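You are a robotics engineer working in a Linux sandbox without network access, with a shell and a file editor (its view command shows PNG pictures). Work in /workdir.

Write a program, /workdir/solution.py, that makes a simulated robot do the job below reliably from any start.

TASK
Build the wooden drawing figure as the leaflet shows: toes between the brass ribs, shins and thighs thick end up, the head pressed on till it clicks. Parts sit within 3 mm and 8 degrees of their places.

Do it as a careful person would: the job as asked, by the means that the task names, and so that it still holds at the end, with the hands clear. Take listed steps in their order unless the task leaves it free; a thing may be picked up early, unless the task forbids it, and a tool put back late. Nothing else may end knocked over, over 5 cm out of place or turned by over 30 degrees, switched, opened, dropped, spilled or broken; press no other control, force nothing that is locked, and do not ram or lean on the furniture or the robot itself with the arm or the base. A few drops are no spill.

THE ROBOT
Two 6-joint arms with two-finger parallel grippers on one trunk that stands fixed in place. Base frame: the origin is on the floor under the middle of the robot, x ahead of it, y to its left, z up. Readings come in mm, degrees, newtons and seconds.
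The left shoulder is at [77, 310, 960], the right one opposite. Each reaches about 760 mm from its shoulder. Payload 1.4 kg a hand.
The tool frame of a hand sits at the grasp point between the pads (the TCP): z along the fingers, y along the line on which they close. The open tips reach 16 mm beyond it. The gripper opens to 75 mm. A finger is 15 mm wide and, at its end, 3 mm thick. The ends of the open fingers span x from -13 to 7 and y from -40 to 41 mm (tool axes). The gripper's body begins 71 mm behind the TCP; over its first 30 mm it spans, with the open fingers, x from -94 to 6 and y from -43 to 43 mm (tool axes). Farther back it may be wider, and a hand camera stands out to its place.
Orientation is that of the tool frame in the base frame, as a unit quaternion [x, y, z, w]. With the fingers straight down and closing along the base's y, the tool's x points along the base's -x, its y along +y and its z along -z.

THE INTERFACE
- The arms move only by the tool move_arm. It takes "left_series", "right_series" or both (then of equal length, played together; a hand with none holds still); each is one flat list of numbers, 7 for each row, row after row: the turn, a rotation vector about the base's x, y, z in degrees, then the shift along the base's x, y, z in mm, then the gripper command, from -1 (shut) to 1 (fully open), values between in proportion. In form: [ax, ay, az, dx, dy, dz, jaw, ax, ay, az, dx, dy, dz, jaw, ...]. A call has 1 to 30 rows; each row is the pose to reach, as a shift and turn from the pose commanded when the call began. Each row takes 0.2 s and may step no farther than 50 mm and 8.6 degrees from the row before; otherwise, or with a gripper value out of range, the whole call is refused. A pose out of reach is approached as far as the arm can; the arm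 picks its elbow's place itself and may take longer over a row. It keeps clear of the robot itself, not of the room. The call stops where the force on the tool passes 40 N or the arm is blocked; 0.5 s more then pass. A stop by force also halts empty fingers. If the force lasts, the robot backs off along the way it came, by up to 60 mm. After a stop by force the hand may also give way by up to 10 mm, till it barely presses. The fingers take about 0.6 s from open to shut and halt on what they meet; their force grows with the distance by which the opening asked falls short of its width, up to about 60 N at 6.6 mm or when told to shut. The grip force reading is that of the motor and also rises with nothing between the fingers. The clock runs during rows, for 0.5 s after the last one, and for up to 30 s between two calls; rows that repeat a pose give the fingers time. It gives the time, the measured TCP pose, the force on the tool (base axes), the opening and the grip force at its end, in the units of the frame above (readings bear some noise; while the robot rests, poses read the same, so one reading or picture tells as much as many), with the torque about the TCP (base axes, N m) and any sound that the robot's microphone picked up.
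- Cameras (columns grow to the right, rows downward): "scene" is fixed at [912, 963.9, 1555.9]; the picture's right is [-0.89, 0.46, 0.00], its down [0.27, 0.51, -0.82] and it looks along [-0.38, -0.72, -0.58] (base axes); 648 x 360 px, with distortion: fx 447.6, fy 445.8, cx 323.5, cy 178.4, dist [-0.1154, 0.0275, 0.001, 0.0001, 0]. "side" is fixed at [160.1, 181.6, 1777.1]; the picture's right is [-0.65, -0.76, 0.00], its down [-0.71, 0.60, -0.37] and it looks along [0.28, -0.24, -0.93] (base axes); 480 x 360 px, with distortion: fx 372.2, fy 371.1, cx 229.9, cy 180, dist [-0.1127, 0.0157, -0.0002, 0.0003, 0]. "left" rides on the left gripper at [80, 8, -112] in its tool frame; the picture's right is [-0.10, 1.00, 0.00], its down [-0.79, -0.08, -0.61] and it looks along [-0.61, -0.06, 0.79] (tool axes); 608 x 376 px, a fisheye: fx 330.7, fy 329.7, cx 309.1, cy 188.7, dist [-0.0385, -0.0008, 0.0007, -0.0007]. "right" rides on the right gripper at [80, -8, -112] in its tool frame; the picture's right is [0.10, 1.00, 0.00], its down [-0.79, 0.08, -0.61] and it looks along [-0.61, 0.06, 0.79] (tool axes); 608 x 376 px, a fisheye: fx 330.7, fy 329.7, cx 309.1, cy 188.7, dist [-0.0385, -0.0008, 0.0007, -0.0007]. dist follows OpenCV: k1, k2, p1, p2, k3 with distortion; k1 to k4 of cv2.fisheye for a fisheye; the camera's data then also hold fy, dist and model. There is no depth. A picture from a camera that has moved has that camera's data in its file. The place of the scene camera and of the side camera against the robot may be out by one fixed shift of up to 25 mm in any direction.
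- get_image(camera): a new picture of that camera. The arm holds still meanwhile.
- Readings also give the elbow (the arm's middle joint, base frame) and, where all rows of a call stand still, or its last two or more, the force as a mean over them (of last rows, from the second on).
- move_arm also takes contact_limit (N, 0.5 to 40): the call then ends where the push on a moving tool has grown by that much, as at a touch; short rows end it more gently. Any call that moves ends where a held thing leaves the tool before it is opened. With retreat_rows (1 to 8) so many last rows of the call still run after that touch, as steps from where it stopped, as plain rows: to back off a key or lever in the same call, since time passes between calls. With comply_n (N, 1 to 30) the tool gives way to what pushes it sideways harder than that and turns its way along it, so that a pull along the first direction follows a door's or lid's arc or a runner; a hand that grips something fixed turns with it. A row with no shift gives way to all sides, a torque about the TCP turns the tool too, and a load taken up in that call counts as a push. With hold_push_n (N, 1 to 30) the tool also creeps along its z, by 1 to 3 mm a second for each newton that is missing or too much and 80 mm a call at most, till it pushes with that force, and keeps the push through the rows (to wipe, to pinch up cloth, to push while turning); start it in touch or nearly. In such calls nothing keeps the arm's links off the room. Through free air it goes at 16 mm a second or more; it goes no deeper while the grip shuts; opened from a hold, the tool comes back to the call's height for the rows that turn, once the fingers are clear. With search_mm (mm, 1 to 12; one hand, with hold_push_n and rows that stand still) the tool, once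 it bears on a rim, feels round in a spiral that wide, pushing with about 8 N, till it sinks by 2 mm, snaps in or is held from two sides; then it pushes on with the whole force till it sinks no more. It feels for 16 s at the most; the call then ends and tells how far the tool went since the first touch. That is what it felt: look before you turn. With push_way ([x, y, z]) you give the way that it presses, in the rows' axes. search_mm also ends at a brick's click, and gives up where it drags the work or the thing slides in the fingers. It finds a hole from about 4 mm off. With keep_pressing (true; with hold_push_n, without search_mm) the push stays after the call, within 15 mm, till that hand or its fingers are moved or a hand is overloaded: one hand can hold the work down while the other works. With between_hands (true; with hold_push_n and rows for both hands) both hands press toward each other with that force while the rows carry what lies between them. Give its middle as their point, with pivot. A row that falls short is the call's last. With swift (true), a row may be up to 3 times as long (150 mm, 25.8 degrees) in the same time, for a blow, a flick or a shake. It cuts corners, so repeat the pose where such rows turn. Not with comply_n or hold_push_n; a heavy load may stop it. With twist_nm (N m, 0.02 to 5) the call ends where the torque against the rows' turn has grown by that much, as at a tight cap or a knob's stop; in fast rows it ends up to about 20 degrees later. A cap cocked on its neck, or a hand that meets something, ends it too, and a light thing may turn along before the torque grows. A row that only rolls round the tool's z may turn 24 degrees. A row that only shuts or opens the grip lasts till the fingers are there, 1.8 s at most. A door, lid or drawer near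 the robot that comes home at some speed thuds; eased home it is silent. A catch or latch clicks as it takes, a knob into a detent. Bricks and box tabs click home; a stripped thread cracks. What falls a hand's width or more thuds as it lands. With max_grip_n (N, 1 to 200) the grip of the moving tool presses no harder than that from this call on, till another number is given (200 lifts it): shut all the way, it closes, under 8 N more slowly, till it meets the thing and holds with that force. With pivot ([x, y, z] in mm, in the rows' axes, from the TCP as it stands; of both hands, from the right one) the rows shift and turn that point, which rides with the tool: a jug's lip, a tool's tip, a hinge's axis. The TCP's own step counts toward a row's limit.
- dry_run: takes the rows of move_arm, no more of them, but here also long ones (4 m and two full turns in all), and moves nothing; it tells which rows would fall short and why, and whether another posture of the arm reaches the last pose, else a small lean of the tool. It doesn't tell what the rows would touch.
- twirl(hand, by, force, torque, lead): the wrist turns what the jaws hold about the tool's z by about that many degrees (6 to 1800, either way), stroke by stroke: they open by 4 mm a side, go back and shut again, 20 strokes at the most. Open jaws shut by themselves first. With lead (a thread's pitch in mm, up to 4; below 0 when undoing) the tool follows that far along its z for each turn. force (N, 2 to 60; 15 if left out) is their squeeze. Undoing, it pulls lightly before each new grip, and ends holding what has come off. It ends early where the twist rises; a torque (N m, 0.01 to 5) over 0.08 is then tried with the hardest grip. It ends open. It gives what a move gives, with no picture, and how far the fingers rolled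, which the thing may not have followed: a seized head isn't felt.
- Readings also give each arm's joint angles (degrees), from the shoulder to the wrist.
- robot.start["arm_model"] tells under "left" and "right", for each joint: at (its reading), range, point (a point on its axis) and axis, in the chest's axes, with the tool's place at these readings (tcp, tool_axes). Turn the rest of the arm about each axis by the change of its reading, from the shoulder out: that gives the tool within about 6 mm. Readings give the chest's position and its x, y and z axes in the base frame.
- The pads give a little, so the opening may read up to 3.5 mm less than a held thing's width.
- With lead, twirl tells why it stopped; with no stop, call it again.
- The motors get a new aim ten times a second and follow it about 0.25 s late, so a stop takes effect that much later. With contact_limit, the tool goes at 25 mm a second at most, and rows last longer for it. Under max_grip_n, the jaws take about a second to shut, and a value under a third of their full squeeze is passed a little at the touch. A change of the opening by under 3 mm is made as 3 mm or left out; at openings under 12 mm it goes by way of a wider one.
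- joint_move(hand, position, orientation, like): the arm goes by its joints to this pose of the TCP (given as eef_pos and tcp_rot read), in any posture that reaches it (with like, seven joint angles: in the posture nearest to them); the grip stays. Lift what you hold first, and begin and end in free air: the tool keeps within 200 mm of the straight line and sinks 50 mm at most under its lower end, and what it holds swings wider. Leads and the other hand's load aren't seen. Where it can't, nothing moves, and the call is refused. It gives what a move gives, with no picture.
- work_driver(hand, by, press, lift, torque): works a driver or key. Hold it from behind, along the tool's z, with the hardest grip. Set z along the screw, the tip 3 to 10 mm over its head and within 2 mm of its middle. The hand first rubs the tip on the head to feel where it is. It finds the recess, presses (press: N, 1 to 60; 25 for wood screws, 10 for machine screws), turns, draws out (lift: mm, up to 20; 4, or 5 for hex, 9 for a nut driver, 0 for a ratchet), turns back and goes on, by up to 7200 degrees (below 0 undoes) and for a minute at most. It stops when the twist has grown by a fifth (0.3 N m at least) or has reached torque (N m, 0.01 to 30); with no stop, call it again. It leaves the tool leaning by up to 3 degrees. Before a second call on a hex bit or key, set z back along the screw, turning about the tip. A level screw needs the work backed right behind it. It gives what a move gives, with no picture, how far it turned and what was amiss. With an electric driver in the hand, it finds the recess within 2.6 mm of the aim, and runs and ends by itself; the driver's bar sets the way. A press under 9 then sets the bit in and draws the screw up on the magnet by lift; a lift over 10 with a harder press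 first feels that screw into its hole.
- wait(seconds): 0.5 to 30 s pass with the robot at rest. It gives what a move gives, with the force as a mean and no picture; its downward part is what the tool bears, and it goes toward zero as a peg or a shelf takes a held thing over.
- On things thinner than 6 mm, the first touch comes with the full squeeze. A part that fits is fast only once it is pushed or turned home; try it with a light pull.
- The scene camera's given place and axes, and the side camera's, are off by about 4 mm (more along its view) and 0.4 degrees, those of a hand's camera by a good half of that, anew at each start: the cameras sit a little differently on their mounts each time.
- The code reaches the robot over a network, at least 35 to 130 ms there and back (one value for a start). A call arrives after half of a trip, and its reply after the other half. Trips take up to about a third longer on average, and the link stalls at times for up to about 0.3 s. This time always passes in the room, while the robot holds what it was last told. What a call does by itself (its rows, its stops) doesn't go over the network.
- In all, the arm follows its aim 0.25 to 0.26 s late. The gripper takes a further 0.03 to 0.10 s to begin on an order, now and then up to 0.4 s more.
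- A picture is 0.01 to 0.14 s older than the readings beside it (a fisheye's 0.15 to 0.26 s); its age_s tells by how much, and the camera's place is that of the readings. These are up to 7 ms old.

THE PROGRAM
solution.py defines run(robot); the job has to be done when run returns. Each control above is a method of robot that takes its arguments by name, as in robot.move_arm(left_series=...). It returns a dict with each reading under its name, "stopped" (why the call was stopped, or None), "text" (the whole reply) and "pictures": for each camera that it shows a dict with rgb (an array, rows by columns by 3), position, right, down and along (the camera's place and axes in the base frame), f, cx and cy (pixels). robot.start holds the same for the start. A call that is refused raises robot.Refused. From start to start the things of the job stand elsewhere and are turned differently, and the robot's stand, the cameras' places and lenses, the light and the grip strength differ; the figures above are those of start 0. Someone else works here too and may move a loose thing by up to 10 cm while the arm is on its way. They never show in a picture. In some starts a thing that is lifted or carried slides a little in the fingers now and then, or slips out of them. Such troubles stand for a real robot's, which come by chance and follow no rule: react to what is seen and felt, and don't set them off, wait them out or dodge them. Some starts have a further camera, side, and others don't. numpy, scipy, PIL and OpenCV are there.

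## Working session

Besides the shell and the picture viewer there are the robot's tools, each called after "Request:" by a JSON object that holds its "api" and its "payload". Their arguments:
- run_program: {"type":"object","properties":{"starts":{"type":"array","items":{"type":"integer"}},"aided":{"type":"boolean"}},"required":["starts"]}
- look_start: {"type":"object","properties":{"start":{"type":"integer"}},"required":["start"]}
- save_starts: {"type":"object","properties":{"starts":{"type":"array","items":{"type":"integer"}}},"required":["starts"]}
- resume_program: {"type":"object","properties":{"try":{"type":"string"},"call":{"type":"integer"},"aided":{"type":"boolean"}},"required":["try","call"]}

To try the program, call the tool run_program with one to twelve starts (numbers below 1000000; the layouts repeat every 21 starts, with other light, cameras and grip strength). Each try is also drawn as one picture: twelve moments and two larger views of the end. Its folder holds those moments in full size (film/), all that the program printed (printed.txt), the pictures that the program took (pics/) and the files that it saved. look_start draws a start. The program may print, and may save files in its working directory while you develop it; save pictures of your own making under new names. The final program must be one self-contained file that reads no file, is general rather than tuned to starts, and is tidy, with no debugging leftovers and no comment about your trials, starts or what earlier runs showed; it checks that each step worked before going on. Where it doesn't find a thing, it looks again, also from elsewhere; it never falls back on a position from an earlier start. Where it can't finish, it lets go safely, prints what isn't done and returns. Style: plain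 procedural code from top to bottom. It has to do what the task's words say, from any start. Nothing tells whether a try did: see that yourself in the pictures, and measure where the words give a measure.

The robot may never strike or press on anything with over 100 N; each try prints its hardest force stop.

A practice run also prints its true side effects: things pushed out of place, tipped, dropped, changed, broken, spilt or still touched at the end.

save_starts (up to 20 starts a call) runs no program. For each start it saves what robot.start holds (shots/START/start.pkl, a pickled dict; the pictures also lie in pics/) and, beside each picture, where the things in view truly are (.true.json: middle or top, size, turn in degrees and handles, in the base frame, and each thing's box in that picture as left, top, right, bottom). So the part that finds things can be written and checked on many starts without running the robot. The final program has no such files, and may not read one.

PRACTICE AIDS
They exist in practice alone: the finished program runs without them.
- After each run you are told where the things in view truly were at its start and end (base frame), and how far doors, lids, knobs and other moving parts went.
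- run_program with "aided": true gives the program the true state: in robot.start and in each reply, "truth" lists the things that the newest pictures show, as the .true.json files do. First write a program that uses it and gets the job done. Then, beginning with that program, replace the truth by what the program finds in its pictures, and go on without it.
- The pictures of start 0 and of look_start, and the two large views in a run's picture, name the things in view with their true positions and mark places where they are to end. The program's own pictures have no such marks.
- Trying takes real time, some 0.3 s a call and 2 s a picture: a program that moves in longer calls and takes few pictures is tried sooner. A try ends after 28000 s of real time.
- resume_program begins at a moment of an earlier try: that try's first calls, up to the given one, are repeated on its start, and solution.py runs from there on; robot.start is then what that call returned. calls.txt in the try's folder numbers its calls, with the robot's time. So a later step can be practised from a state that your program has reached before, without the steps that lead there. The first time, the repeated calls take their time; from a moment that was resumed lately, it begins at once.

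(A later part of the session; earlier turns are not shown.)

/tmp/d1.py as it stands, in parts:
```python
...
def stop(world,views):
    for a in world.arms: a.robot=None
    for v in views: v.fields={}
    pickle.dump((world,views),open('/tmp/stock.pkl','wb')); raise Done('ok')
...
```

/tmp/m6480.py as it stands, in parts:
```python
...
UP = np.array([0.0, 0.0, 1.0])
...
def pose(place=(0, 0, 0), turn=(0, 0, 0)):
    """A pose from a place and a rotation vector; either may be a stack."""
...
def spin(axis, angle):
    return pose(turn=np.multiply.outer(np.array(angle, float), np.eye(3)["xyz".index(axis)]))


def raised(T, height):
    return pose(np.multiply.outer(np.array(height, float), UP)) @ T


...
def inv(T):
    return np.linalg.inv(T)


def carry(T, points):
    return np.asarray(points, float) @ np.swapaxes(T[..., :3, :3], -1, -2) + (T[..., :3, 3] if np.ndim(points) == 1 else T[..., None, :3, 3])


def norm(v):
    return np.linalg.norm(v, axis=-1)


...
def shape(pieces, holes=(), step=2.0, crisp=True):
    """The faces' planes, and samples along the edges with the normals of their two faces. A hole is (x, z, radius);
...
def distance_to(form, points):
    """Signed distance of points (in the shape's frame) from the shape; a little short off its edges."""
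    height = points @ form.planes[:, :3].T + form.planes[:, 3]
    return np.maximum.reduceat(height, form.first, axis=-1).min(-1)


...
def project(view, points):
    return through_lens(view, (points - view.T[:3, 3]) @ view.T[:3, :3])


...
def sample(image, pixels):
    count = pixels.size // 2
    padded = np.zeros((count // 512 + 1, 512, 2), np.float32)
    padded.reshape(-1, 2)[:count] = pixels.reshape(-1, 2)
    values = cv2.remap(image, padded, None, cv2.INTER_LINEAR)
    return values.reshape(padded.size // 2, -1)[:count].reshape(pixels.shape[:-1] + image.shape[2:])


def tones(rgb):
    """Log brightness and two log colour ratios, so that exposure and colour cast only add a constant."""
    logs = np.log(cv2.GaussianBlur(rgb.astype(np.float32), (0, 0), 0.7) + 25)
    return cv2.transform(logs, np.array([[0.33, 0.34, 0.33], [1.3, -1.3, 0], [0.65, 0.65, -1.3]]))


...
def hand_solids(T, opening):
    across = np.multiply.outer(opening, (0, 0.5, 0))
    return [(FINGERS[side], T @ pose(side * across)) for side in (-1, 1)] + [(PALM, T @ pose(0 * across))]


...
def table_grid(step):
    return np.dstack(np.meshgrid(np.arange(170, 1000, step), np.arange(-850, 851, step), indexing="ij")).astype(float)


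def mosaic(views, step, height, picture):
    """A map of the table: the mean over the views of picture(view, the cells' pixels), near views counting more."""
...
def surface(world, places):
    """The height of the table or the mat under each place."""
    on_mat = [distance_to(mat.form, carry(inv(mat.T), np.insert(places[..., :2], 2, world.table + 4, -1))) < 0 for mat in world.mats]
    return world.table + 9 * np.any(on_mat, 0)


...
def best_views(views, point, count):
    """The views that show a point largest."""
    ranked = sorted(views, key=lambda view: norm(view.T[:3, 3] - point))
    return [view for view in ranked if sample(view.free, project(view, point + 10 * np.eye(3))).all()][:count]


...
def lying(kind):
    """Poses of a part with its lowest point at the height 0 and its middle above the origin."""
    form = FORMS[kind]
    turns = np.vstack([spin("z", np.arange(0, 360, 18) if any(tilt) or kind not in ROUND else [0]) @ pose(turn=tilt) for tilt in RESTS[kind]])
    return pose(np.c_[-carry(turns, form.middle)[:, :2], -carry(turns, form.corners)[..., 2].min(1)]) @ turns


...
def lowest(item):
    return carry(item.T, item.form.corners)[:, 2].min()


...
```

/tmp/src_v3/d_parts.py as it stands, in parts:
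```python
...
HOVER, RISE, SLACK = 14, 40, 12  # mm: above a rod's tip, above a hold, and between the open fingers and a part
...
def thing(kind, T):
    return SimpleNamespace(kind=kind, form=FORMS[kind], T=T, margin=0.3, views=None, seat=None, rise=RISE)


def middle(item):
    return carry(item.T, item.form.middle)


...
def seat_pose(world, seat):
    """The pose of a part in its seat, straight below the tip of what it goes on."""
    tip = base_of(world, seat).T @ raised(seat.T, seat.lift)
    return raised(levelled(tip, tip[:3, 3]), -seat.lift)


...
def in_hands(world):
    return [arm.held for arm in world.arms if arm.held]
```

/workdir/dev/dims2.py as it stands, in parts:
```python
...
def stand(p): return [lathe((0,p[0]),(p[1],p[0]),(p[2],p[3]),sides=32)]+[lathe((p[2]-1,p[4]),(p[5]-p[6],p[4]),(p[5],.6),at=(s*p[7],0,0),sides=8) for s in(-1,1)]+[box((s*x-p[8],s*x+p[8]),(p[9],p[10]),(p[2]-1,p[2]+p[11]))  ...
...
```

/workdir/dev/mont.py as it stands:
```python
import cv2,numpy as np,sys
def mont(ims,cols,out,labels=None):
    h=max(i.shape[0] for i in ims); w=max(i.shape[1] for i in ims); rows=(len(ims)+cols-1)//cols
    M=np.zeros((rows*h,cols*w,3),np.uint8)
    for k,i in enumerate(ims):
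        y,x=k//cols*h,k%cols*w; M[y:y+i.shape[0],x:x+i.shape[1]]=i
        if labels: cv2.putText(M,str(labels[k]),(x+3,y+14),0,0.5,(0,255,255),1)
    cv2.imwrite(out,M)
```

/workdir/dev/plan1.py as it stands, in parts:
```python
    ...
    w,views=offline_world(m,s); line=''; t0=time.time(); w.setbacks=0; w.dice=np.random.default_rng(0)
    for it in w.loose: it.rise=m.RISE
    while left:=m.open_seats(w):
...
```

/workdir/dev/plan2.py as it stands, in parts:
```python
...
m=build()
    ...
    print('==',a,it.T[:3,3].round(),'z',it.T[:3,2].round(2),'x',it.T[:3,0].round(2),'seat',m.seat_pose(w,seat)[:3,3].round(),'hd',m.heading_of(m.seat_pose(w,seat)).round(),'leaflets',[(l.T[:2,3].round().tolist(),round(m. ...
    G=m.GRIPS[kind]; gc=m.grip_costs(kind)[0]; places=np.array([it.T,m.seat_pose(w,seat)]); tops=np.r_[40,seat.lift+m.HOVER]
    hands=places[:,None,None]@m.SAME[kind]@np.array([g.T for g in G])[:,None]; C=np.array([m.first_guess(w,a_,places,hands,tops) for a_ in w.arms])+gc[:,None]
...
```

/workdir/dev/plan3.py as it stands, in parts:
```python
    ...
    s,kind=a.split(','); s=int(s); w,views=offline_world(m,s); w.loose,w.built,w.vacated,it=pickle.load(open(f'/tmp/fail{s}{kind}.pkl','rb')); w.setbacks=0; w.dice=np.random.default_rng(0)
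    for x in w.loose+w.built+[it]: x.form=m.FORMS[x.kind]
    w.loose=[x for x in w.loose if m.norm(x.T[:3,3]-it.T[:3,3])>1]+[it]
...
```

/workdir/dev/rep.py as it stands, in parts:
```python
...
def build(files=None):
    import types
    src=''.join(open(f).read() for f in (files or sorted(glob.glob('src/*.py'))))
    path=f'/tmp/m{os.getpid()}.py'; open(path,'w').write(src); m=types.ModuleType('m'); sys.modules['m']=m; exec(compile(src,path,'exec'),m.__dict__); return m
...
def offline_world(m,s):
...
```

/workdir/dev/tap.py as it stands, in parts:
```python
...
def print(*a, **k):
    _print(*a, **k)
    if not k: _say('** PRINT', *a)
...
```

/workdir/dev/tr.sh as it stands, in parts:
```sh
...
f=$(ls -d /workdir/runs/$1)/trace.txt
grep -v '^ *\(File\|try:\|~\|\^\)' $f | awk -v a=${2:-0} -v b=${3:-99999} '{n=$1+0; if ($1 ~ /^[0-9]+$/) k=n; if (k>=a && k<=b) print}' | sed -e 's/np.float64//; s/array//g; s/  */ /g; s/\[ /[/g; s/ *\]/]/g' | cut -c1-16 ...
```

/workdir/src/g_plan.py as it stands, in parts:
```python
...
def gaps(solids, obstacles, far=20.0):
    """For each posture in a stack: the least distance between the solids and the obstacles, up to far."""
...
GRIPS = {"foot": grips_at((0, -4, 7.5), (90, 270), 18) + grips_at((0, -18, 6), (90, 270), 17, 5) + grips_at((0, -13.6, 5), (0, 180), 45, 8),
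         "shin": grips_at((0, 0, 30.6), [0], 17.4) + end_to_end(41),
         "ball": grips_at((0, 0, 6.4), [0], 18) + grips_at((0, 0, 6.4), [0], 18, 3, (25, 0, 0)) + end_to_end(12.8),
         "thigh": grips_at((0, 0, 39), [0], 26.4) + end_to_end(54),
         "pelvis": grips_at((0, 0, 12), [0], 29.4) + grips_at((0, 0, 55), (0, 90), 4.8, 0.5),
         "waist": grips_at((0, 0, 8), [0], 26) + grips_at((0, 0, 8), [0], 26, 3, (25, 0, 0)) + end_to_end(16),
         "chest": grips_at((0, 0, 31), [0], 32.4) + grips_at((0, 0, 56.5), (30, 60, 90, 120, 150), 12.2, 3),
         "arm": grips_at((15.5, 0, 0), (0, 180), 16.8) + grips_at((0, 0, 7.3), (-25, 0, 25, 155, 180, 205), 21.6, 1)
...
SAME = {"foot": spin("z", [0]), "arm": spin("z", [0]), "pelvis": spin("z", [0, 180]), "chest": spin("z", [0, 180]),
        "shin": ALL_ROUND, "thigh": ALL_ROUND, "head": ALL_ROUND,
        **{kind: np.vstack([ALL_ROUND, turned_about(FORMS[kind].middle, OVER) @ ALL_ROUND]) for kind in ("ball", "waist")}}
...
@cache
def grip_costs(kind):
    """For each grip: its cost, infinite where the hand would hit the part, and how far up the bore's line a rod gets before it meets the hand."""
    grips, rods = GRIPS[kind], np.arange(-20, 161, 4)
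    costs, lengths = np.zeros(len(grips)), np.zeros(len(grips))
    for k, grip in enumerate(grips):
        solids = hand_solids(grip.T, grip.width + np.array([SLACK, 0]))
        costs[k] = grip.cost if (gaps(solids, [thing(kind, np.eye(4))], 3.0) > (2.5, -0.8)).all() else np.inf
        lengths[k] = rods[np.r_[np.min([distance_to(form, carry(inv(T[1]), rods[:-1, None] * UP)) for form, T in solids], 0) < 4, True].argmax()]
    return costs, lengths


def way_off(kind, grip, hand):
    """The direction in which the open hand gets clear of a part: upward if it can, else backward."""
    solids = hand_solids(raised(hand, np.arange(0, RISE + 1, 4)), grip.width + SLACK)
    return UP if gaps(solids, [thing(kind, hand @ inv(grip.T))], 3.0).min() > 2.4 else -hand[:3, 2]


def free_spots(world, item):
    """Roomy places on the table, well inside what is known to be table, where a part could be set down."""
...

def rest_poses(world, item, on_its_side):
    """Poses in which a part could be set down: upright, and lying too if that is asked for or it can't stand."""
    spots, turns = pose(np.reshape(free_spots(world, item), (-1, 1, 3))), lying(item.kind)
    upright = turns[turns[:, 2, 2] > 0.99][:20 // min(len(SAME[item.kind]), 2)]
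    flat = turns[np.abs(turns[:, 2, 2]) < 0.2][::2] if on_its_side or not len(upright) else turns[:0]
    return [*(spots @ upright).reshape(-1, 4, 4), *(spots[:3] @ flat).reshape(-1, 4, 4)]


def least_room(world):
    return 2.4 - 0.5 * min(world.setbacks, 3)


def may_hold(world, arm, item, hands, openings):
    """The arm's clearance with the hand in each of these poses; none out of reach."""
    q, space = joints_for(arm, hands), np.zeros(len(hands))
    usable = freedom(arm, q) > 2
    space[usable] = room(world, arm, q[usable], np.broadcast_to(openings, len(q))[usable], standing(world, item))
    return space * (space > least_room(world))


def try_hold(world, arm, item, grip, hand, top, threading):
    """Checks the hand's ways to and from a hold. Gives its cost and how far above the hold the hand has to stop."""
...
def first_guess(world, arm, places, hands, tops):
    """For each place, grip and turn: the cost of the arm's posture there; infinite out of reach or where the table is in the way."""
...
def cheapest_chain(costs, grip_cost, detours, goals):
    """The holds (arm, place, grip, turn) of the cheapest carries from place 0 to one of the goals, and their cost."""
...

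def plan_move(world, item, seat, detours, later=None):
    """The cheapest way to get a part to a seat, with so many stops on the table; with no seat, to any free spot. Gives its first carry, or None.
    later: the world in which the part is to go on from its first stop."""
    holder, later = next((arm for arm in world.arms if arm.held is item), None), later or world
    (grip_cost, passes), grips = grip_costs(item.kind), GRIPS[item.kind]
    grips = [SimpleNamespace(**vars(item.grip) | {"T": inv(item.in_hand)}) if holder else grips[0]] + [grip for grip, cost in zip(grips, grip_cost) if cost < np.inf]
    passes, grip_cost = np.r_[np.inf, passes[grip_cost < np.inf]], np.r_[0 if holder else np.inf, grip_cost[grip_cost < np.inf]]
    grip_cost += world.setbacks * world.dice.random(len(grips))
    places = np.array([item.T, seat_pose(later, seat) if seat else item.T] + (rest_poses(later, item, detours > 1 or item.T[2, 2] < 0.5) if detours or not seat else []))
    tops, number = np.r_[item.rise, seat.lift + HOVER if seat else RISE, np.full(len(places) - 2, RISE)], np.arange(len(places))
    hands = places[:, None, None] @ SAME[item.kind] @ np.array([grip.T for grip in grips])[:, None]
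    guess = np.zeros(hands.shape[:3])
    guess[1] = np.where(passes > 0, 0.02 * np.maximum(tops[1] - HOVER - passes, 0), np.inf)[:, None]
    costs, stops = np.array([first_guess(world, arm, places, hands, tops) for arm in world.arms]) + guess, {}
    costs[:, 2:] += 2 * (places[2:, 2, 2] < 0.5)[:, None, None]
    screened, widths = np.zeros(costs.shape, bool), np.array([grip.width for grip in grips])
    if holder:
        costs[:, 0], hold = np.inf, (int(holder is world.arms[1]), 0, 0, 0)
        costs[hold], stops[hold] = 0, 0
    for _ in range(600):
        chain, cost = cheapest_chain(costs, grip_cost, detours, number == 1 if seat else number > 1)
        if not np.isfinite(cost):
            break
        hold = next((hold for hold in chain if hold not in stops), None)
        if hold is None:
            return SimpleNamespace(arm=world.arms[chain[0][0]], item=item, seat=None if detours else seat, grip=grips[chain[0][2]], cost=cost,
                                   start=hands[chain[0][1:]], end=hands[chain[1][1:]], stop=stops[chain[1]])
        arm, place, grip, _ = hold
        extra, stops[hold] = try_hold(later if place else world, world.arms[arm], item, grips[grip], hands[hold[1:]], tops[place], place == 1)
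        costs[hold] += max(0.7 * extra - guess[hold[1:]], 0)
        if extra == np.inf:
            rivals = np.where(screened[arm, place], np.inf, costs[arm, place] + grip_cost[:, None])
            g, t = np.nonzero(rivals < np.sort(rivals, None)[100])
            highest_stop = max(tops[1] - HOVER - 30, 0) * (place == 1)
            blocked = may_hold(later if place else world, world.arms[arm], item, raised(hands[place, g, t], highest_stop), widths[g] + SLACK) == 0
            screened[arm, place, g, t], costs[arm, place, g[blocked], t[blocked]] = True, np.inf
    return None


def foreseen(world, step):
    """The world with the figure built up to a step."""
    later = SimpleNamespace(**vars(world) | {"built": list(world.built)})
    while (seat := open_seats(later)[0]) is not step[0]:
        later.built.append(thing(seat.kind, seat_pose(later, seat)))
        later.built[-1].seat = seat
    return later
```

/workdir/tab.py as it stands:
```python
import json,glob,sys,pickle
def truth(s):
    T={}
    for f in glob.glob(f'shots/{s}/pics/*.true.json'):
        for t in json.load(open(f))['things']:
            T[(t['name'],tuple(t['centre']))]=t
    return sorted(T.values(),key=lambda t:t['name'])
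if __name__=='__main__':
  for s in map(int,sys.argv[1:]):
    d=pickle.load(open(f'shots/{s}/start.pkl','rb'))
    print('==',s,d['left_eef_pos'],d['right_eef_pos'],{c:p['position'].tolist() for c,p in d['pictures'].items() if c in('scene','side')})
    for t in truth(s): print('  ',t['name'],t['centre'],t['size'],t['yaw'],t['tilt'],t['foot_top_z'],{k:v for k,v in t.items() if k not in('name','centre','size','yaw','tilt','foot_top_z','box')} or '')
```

```bash
cd /workdir; python3 - <<'E'
s=open('src/g_plan.py').read()
a=s.index("def rest_poses"); b=s.index("def least_room")
s=s[:a]+'''def rest_poses(world, item, on_its_side):
    """Poses in which a part could be set down: upright, as it lay before, and on its side if that is asked for or it can't stand."""
    spots, turns = pose(np.reshape(free_spots(world, item), (-1, 1, 3))), lying(item.kind)
    upright = turns[turns[:, 2, 2] > 0.99][:20 // min(len(SAME[item.kind]), 2)]
    others = turns[np.abs(turns[:, 2, 2]) < 0.2][::2] if on_its_side or not len(upright) else turns[:0]
    lay = thing(item.kind, item.lay if item in in_hands(world) else item.T)
    if lay.T[2, 2] < 0.99 and lowest(lay) < world.table + 14:
        others = np.vstack([others, spin("z", np.arange(0, 360, 36)) @ pose(-np.r_[middle(lay)[:2], lowest(lay)]) @ lay.T])
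    return [*(spots @ upright).reshape(-1, 4, 4), *(spots[:3] @ others).reshape(-1, 4, 4)]


'''+s[b:]
a=s.index("def plan_move"); b=s.index("def foreseen")
s=s[:a]+'''def plan_move(world, item, seat, detours, later=None):
    """The cheapest way to get a part to a seat, with so many stops on the table; with no seat, to any free spot. Gives its first carry, or None.
    later: the world in which the part is to go on from its first stop."""
    holder, later = next((arm for arm in world.arms if arm.held is item), None), later or world
    (grip_cost, passes), grips = grip_costs(item.kind), GRIPS[item.kind]
    grips = [SimpleNamespace(**vars(item.grip) | {"T": inv(item.in_hand)}) if holder else grips[0]] + [grip for grip, cost in zip(grips, grip_cost) if cost < np.inf]
    passes, grip_cost = np.r_[item.grip.passes if holder else 0, passes[grip_cost < np.inf]], np.r_[0 if holder else np.inf, grip_cost[grip_cost < np.inf]]
    grip_cost += world.setbacks * world.dice.random(len(grips))
    places = np.array([item.T, seat_pose(later, seat) if seat else item.T] + (rest_poses(later, item, detours > 1) if detours or not seat else []))
    tops, number = np.r_[item.rise, seat.lift + HOVER if seat else RISE, np.full(len(places) - 2, RISE)], np.arange(len(places))
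    hands = places[:, None, None] @ SAME[item.kind] @ np.array([grip.T for grip in grips])[:, None]
    guess = np.zeros(hands.shape[:3])
    guess[1] = np.where(passes > 0, 0.02 * np.maximum(tops[1] - HOVER - passes, 0), np.inf)[:, None]
    costs = np.array([first_guess(world, arm, places, hands, tops) for arm in world.arms]) + guess
    costs[:, 2:] += 2 * (places[2:, 2, 2] < 0.99)[:, None, None]
    stops, screened = np.full(costs.shape, np.nan), np.zeros(costs.shape, bool)
    if holder:
        costs[:, 0], hold = np.inf, (int(holder is world.arms[1]), 0, 0, 0)
        costs[hold], stops[hold] = 0, 0
    for tried in range(600):
        chain, cost = cheapest_chain(costs + 0.01 * tried * np.isnan(stops), grip_cost, detours, number == 1 if seat else number > 1)
        if not np.isfinite(cost):
            break
        hold = next((hold for hold in chain if np.isnan(stops[hold])), None)
        if hold is None:
            return SimpleNamespace(arm=world.arms[chain[0][0]], item=item, seat=None if detours else seat, grip=grips[chain[0][2]], cost=cost,
                                   start=hands[chain[0][1:]], end=hands[chain[1][1:]], stop=stops[chain[1]])
        a, place, g, _ = hold
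        scene, arm = later if place else world, world.arms[a]
        extra, stops[hold] = try_hold(scene, arm, item, grips[g], hands[hold[1:]], tops[place], place == 1)
        costs[hold] += max(extra - guess[hold[1:]], 0)
        if extra == np.inf:
            rivals = np.where(screened[a, place], np.inf, costs[a, place] + grip_cost[:, None])
            g, t = np.nonzero(rivals < np.sort(rivals, None)[100])
            highest_stop, openings = max(tops[1] - HOVER - 30, 0) * (place == 1), np.array([grips[k].width + SLACK for k in g])
            blocked = may_hold(scene, arm, item, raised(hands[place, g, t], highest_stop), openings) == 0
            screened[a, place, g, t], costs[a, place, g[blocked], t[blocked]] = True, np.inf
    return None


'''+s[b:]
a=s.index("@cache\ndef grip_costs"); b=s.index("def way_off")
s=s[:a]+'''@cache
def usable_grips(kind):
    """The grips in which the hand doesn't hit the part; passes is how far up the bore's line a rod gets before it meets the hand."""
    usable, rods = [], np.arange(-20, 161, 4)
    for grip in GRIPS[kind]:
        solids = hand_solids(grip.T, grip.width + np.array([SLACK, 0]))
        if (gaps(solids, [thing(kind, np.eye(4))], 3.0) > (2.5, -0.8)).all():
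            met = np.min([distance_to(form, carry(inv(T[1]), rods[:-1, None] * UP)) for form, T in solids], 0) < 4
            usable.append(SimpleNamespace(**vars(grip), passes=rods[np.r_[met, True].argmax()]))
    return usable


'''+s[b:]
s=s.replace('''    (grip_cost, passes), grips = grip_costs(item.kind), GRIPS[item.kind]
    grips = [SimpleNamespace(**vars(item.grip) | {"T": inv(item.in_hand)}) if holder else grips[0]] + [grip for grip, cost in zip(grips, grip_cost) if cost < np.inf]
    passes, grip_cost = np.r_[item.grip.passes if holder else 0, passes[grip_cost < np.inf]], np.r_[0 if holder else np.inf, grip_cost[grip_cost < np.inf]]
    grip_cost += world.setbacks * world.dice.random(len(grips))
''','''    grips = ([SimpleNamespace(**vars(item.grip) | {"T": inv(item.in_hand)})] if holder else []) + usable_grips(item.kind)
    grip_cost, passes, widths = np.array([(grip.cost + world.setbacks * world.dice.random(), grip.passes, grip.width) for grip in grips]).T
''')
s=s.replace('''            highest_stop, openings = max(tops[1] - HOVER - 30, 0) * (place == 1), np.array([grips[k].width + SLACK for k in g])
            blocked = may_hold(scene, arm, item, raised(hands[place, g, t], highest_stop), openings) == 0
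''','''            highest_stop = max(tops[1] - HOVER - 30, 0) * (place == 1)
            blocked = may_hold(scene, arm, item, raised(hands[place, g, t], highest_stop), widths[g] + SLACK) == 0
''')
s=s.replace("item.lay if item in in_hands(world) else item.T","item.T if item.lay is None else item.lay")
open('src/g_plan.py','w').write(s)
s=open('src/d_parts.py').read()
s=s.replace("views=None, seat=None, rise=RISE)","views=None, seat=None, lay=None, rise=RISE)")
open('src/d_parts.py','w').write(s)
s=open('dev/plan1.py').read()
s=s.replace("it.rise=m.RISE","it.rise=m.RISE; it.lay=None")
open('dev/plan1.py','w').write(s)
s=open('dev/plan2.py').read()
s=s.replace("G=m.GRIPS[kind]; gc=m.grip_costs(kind)[0];","G=m.usable_grips(kind); gc=np.array([g.cost for g in G]);")
open('dev/plan2.py','w').write(s)
E
sh dev/all.sh dev/plan1.py
```

```text
0  foot:l 48 f84 c5 w18 | foot:r 16>30 f100 c14 w45 | 13s
1  foot+:l 30 c4 w18 | foot:FAIL | ball+:l 41>9 c12 | AHEAD waist+:r -8 c13 | head:r 27>-78 c5 | 15s
2  foot:r 48 f92 c5 w18 | foot+:l 48 c5 w18 | 9s
3  foot:l 48 f108 c13 w17 | foot+:l 0 c5 w18 | 12s
4  foot:r 12 f108 c5 w18 | foot:r -22>-6 f108 c10 w18 | 11s
5  foot:r 48 f84 c4 w18 | foot:r 48 f84 c4 w18 | chest:r 60 c5 w12 | arm:r 74 c6 w13 | 6s
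6  foot:r 48 f84 c4 w18 | foot+:l 0 c5 w18 | chest:r 24 c5 w12 | 8s
7  foot+:l 18 c5 w18 | foot+:l 36 c7 w18 | arm:r 74 c6 w13 | arm:r 75 c6 w13 | 10s
8  foot:r -30 f8 c5 w18 | foot+:l 22>6 c5 w18 | AHEAD chest:FAIL | chest:FAIL | 15s
9  foot:l 48 f36 c10 w17 | foot+:l 24 c4 w18 | chest:r 60 c5 w12 | 8s
10  foot:l 48 f92 c5 w18 | foot:l 48 f108 c11 w17 | AHEAD head+:r 7 c6 | 8s
12  foot:l 48 f92 c5 w18 | foot:l 48 f92 c5 w18 | pelvis+:r 43>-54 c3 w5 | arm:r 69 c6 w13 | 8s
13  foot:l 36 f96 c5 w18 | foot+:l 0 c5 w18 | AHEAD head+:l 42>-42 c5 | chest:r 66 c5 w12 | 9s
18  foot:l 48 f92 c5 w18 | foot:l 48 f96 c5 w18 | AHEAD waist+:r -12 c4 | chest:l 66 c5 w12 | head:l 27>-72 c5 | 8s
19  foot:l -12 f112 c6 w18 | foot+:l 0 c5 w18 | ball:FAIL | pelvis+:l 60 w5 | arm:r 74 c6 w13 | arm:r 74 c6 w13 | head:l 55>-30 c5 | 11s
20  foot:l 49>60 f4 c3 w18 | foot++:l 6 c39 w45 | chest:r 60 c5 w12 | arm:l 78 c5 w13 | head:r 24>-66 c5 | 10s
```

```bash
cd /workdir; sed -i 's/for x in w.loose+w.built+\[it\]: x.form=m.FORMS\[x.kind\]/for x in w.loose+w.built+[it]: x.form=m.FORMS[x.kind]; x.lay=None/' dev/plan3.py dev/plan2.py; python3 dev/plan2.py 8,chest | cut -c1-400; python3 dev/plan3.py 8,chest 2>&1 | sed 's/np.float64//g' | cut -c1-330; python3 - <<'E'
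import sys; sys.path.insert(0,'/workdir/dev')
from rep import *
for t in truth(8):
    if 'chest' in t['name']: print(t)
E
```

```text
== 8,chest [ 366. -412.  737.] z [-0.98  0.17  0.05] x [-0.18 -0.98 -0.11] seat [ 469. -109.  920.] hd 0.0 leaflets [([734.0, 124.0], -2), ([731.0, -377.0], 180)]
  place 0 n 0 {} ok 0 {}
  place 1 n 94 {} ok 94 {('l', 12, -150): (60, 90), ('l', 12, -120): (60, 90), ('l', 12, 180): (78, 96), ('l', 32, 90): (60, 102), ('r', 12, -120): (60, 90), ('r', 12, 120): (30, 90), ('r', 12, 150): (78, 90), ('r', 12, 180): (78, 84), ('r', 32, 90): (24, 96)}
8,chest table 721.5811186438947 lowest 721.5811186438947 surface 721.5811186438947 [ 365.99 -411.7   736.58] [-0.98  0.17  0.05] spots 8
False 0 None 0 0 1s []
True 0 None 0 0 0s []
True 1 None 0 0 0s []
{'name': 'wooden chest', 'centre': [341.0, -403.0, 746.0], 'size': [91.0, 32.0, 58.0], 'yaw': 80.0, 'tilt': 83, 'foot_top_z': [721.0, 770.0], 'box': [32, 124, 75, 166]}
```

```bash
cd /workdir; sed -i 's/(30, 60, 90, 120, 150), 12.2, 3),/(30, 60, 90, 120, 150), 12.2, 3) + end_to_end(58),/' src/g_plan.py; python3 dev/plan1.py 8; grep -h "" runs/0{16,17,18,19,20,21}*/trace.txt | grep -E "PRINT" | cut -c1-100 | sed 's/^ *[0-9]* //' | sort | uniq -c | sort -rn | head -20
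```

```text
8  foot:r -30 f8 c5 w18 | foot+:l 22>6 c5 w18 | AHEAD chest+:r 3 c14 w58 | chest:l 11>96 c5 w12 | 15s
     17 ** PRINT Trouble: no grip gets a foot to its place
      9 ** PRINT Trouble: the stand isn't where it was
      9 ** PRINT Trouble: no grip gets a ball to its place
      1 ** PRINT Trouble: the left arm can't reach
```

```bash
cd /workdir; python3 - <<'E'
import sys; sys.path.insert(0,'/workdir/dev')
from rep import *
m=build(); ims=[]
for s in (1,12):
    w,views=offline_world(m,s)
    for mat in w.mats:
        v=m.best_views(views,mat.T[:3,3],1)[0]
        g=np.arange(-150,150,0.7); P=m.carry(mat.T,np.dstack([*np.meshgrid(g,g[::-1]),np.full((len(g),len(g)),9)]).reshape(-1,3))
        ims.append(cv2.remap(np.ascontiguousarray(v.rgb[...,::-1]),m.project(v,P).reshape(len(g),len(g),2).astype(np.float32),None,cv2.INTER_CUBIC))
mont(ims,2,'/tmp/v.png',['1a','1b','12a','12b'])
E
```

```text
(no output)
```

View /tmp/v.png

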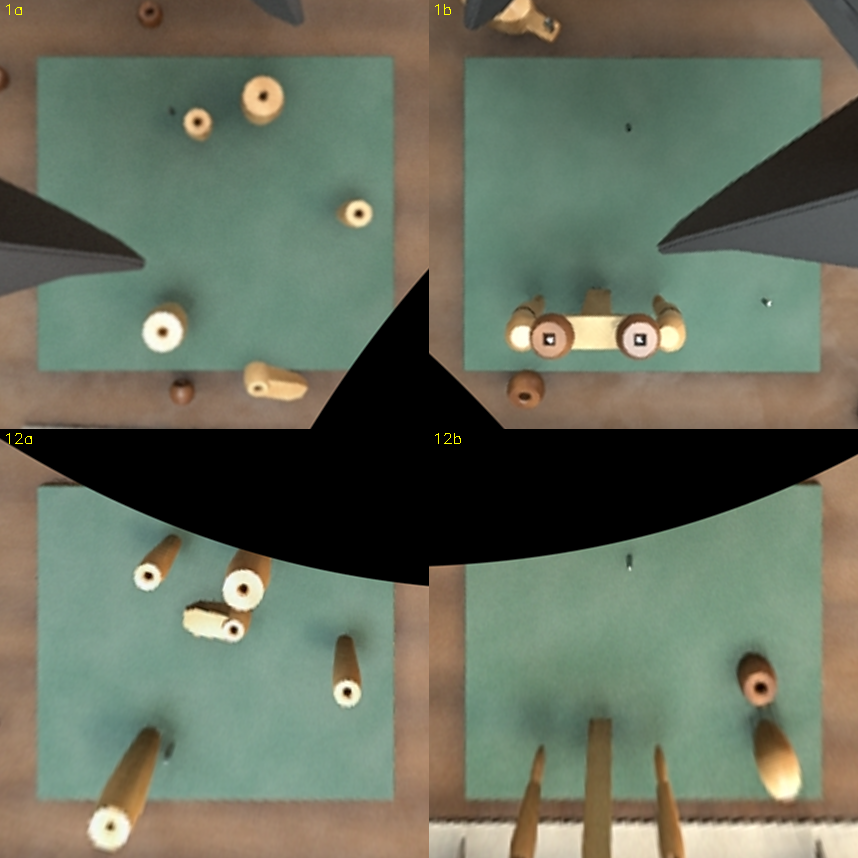

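```bash
cd /workdir; python3 - <<'E'
import sys; sys.path.insert(0,'/workdir/dev')
from rep import *
m=build(); ims=[]
for s in (1,12,5):
    w,views=offline_world(m,s)
    def contrast(view, pixels): return m.sample(np.clip(m.norm(view.tones - m.tones(cv2.medianBlur(view.rgb, 51))) / 0.25 - 0.2, 0, 1), pixels)
    grid=m.table_grid(2); M=m.mosaic(views,2,m.surface(w,grid)+6,contrast)[...,0]
    im=cv2.cvtColor(np.uint8(255*np.clip(M,0,1)**0.5),cv2.COLOR_GRAY2BGR); im[(M>0.25)]=im[(M>0.25)]*(0.5,0.5,1)
    ims.append(cv2.resize(im[20:260,150:700][::-1,::-1],None,fx=1.5,fy=1.5))
cv2.imwrite('/tmp/v.png',np.vstack(ims))
E
```

```text
(no output)
```

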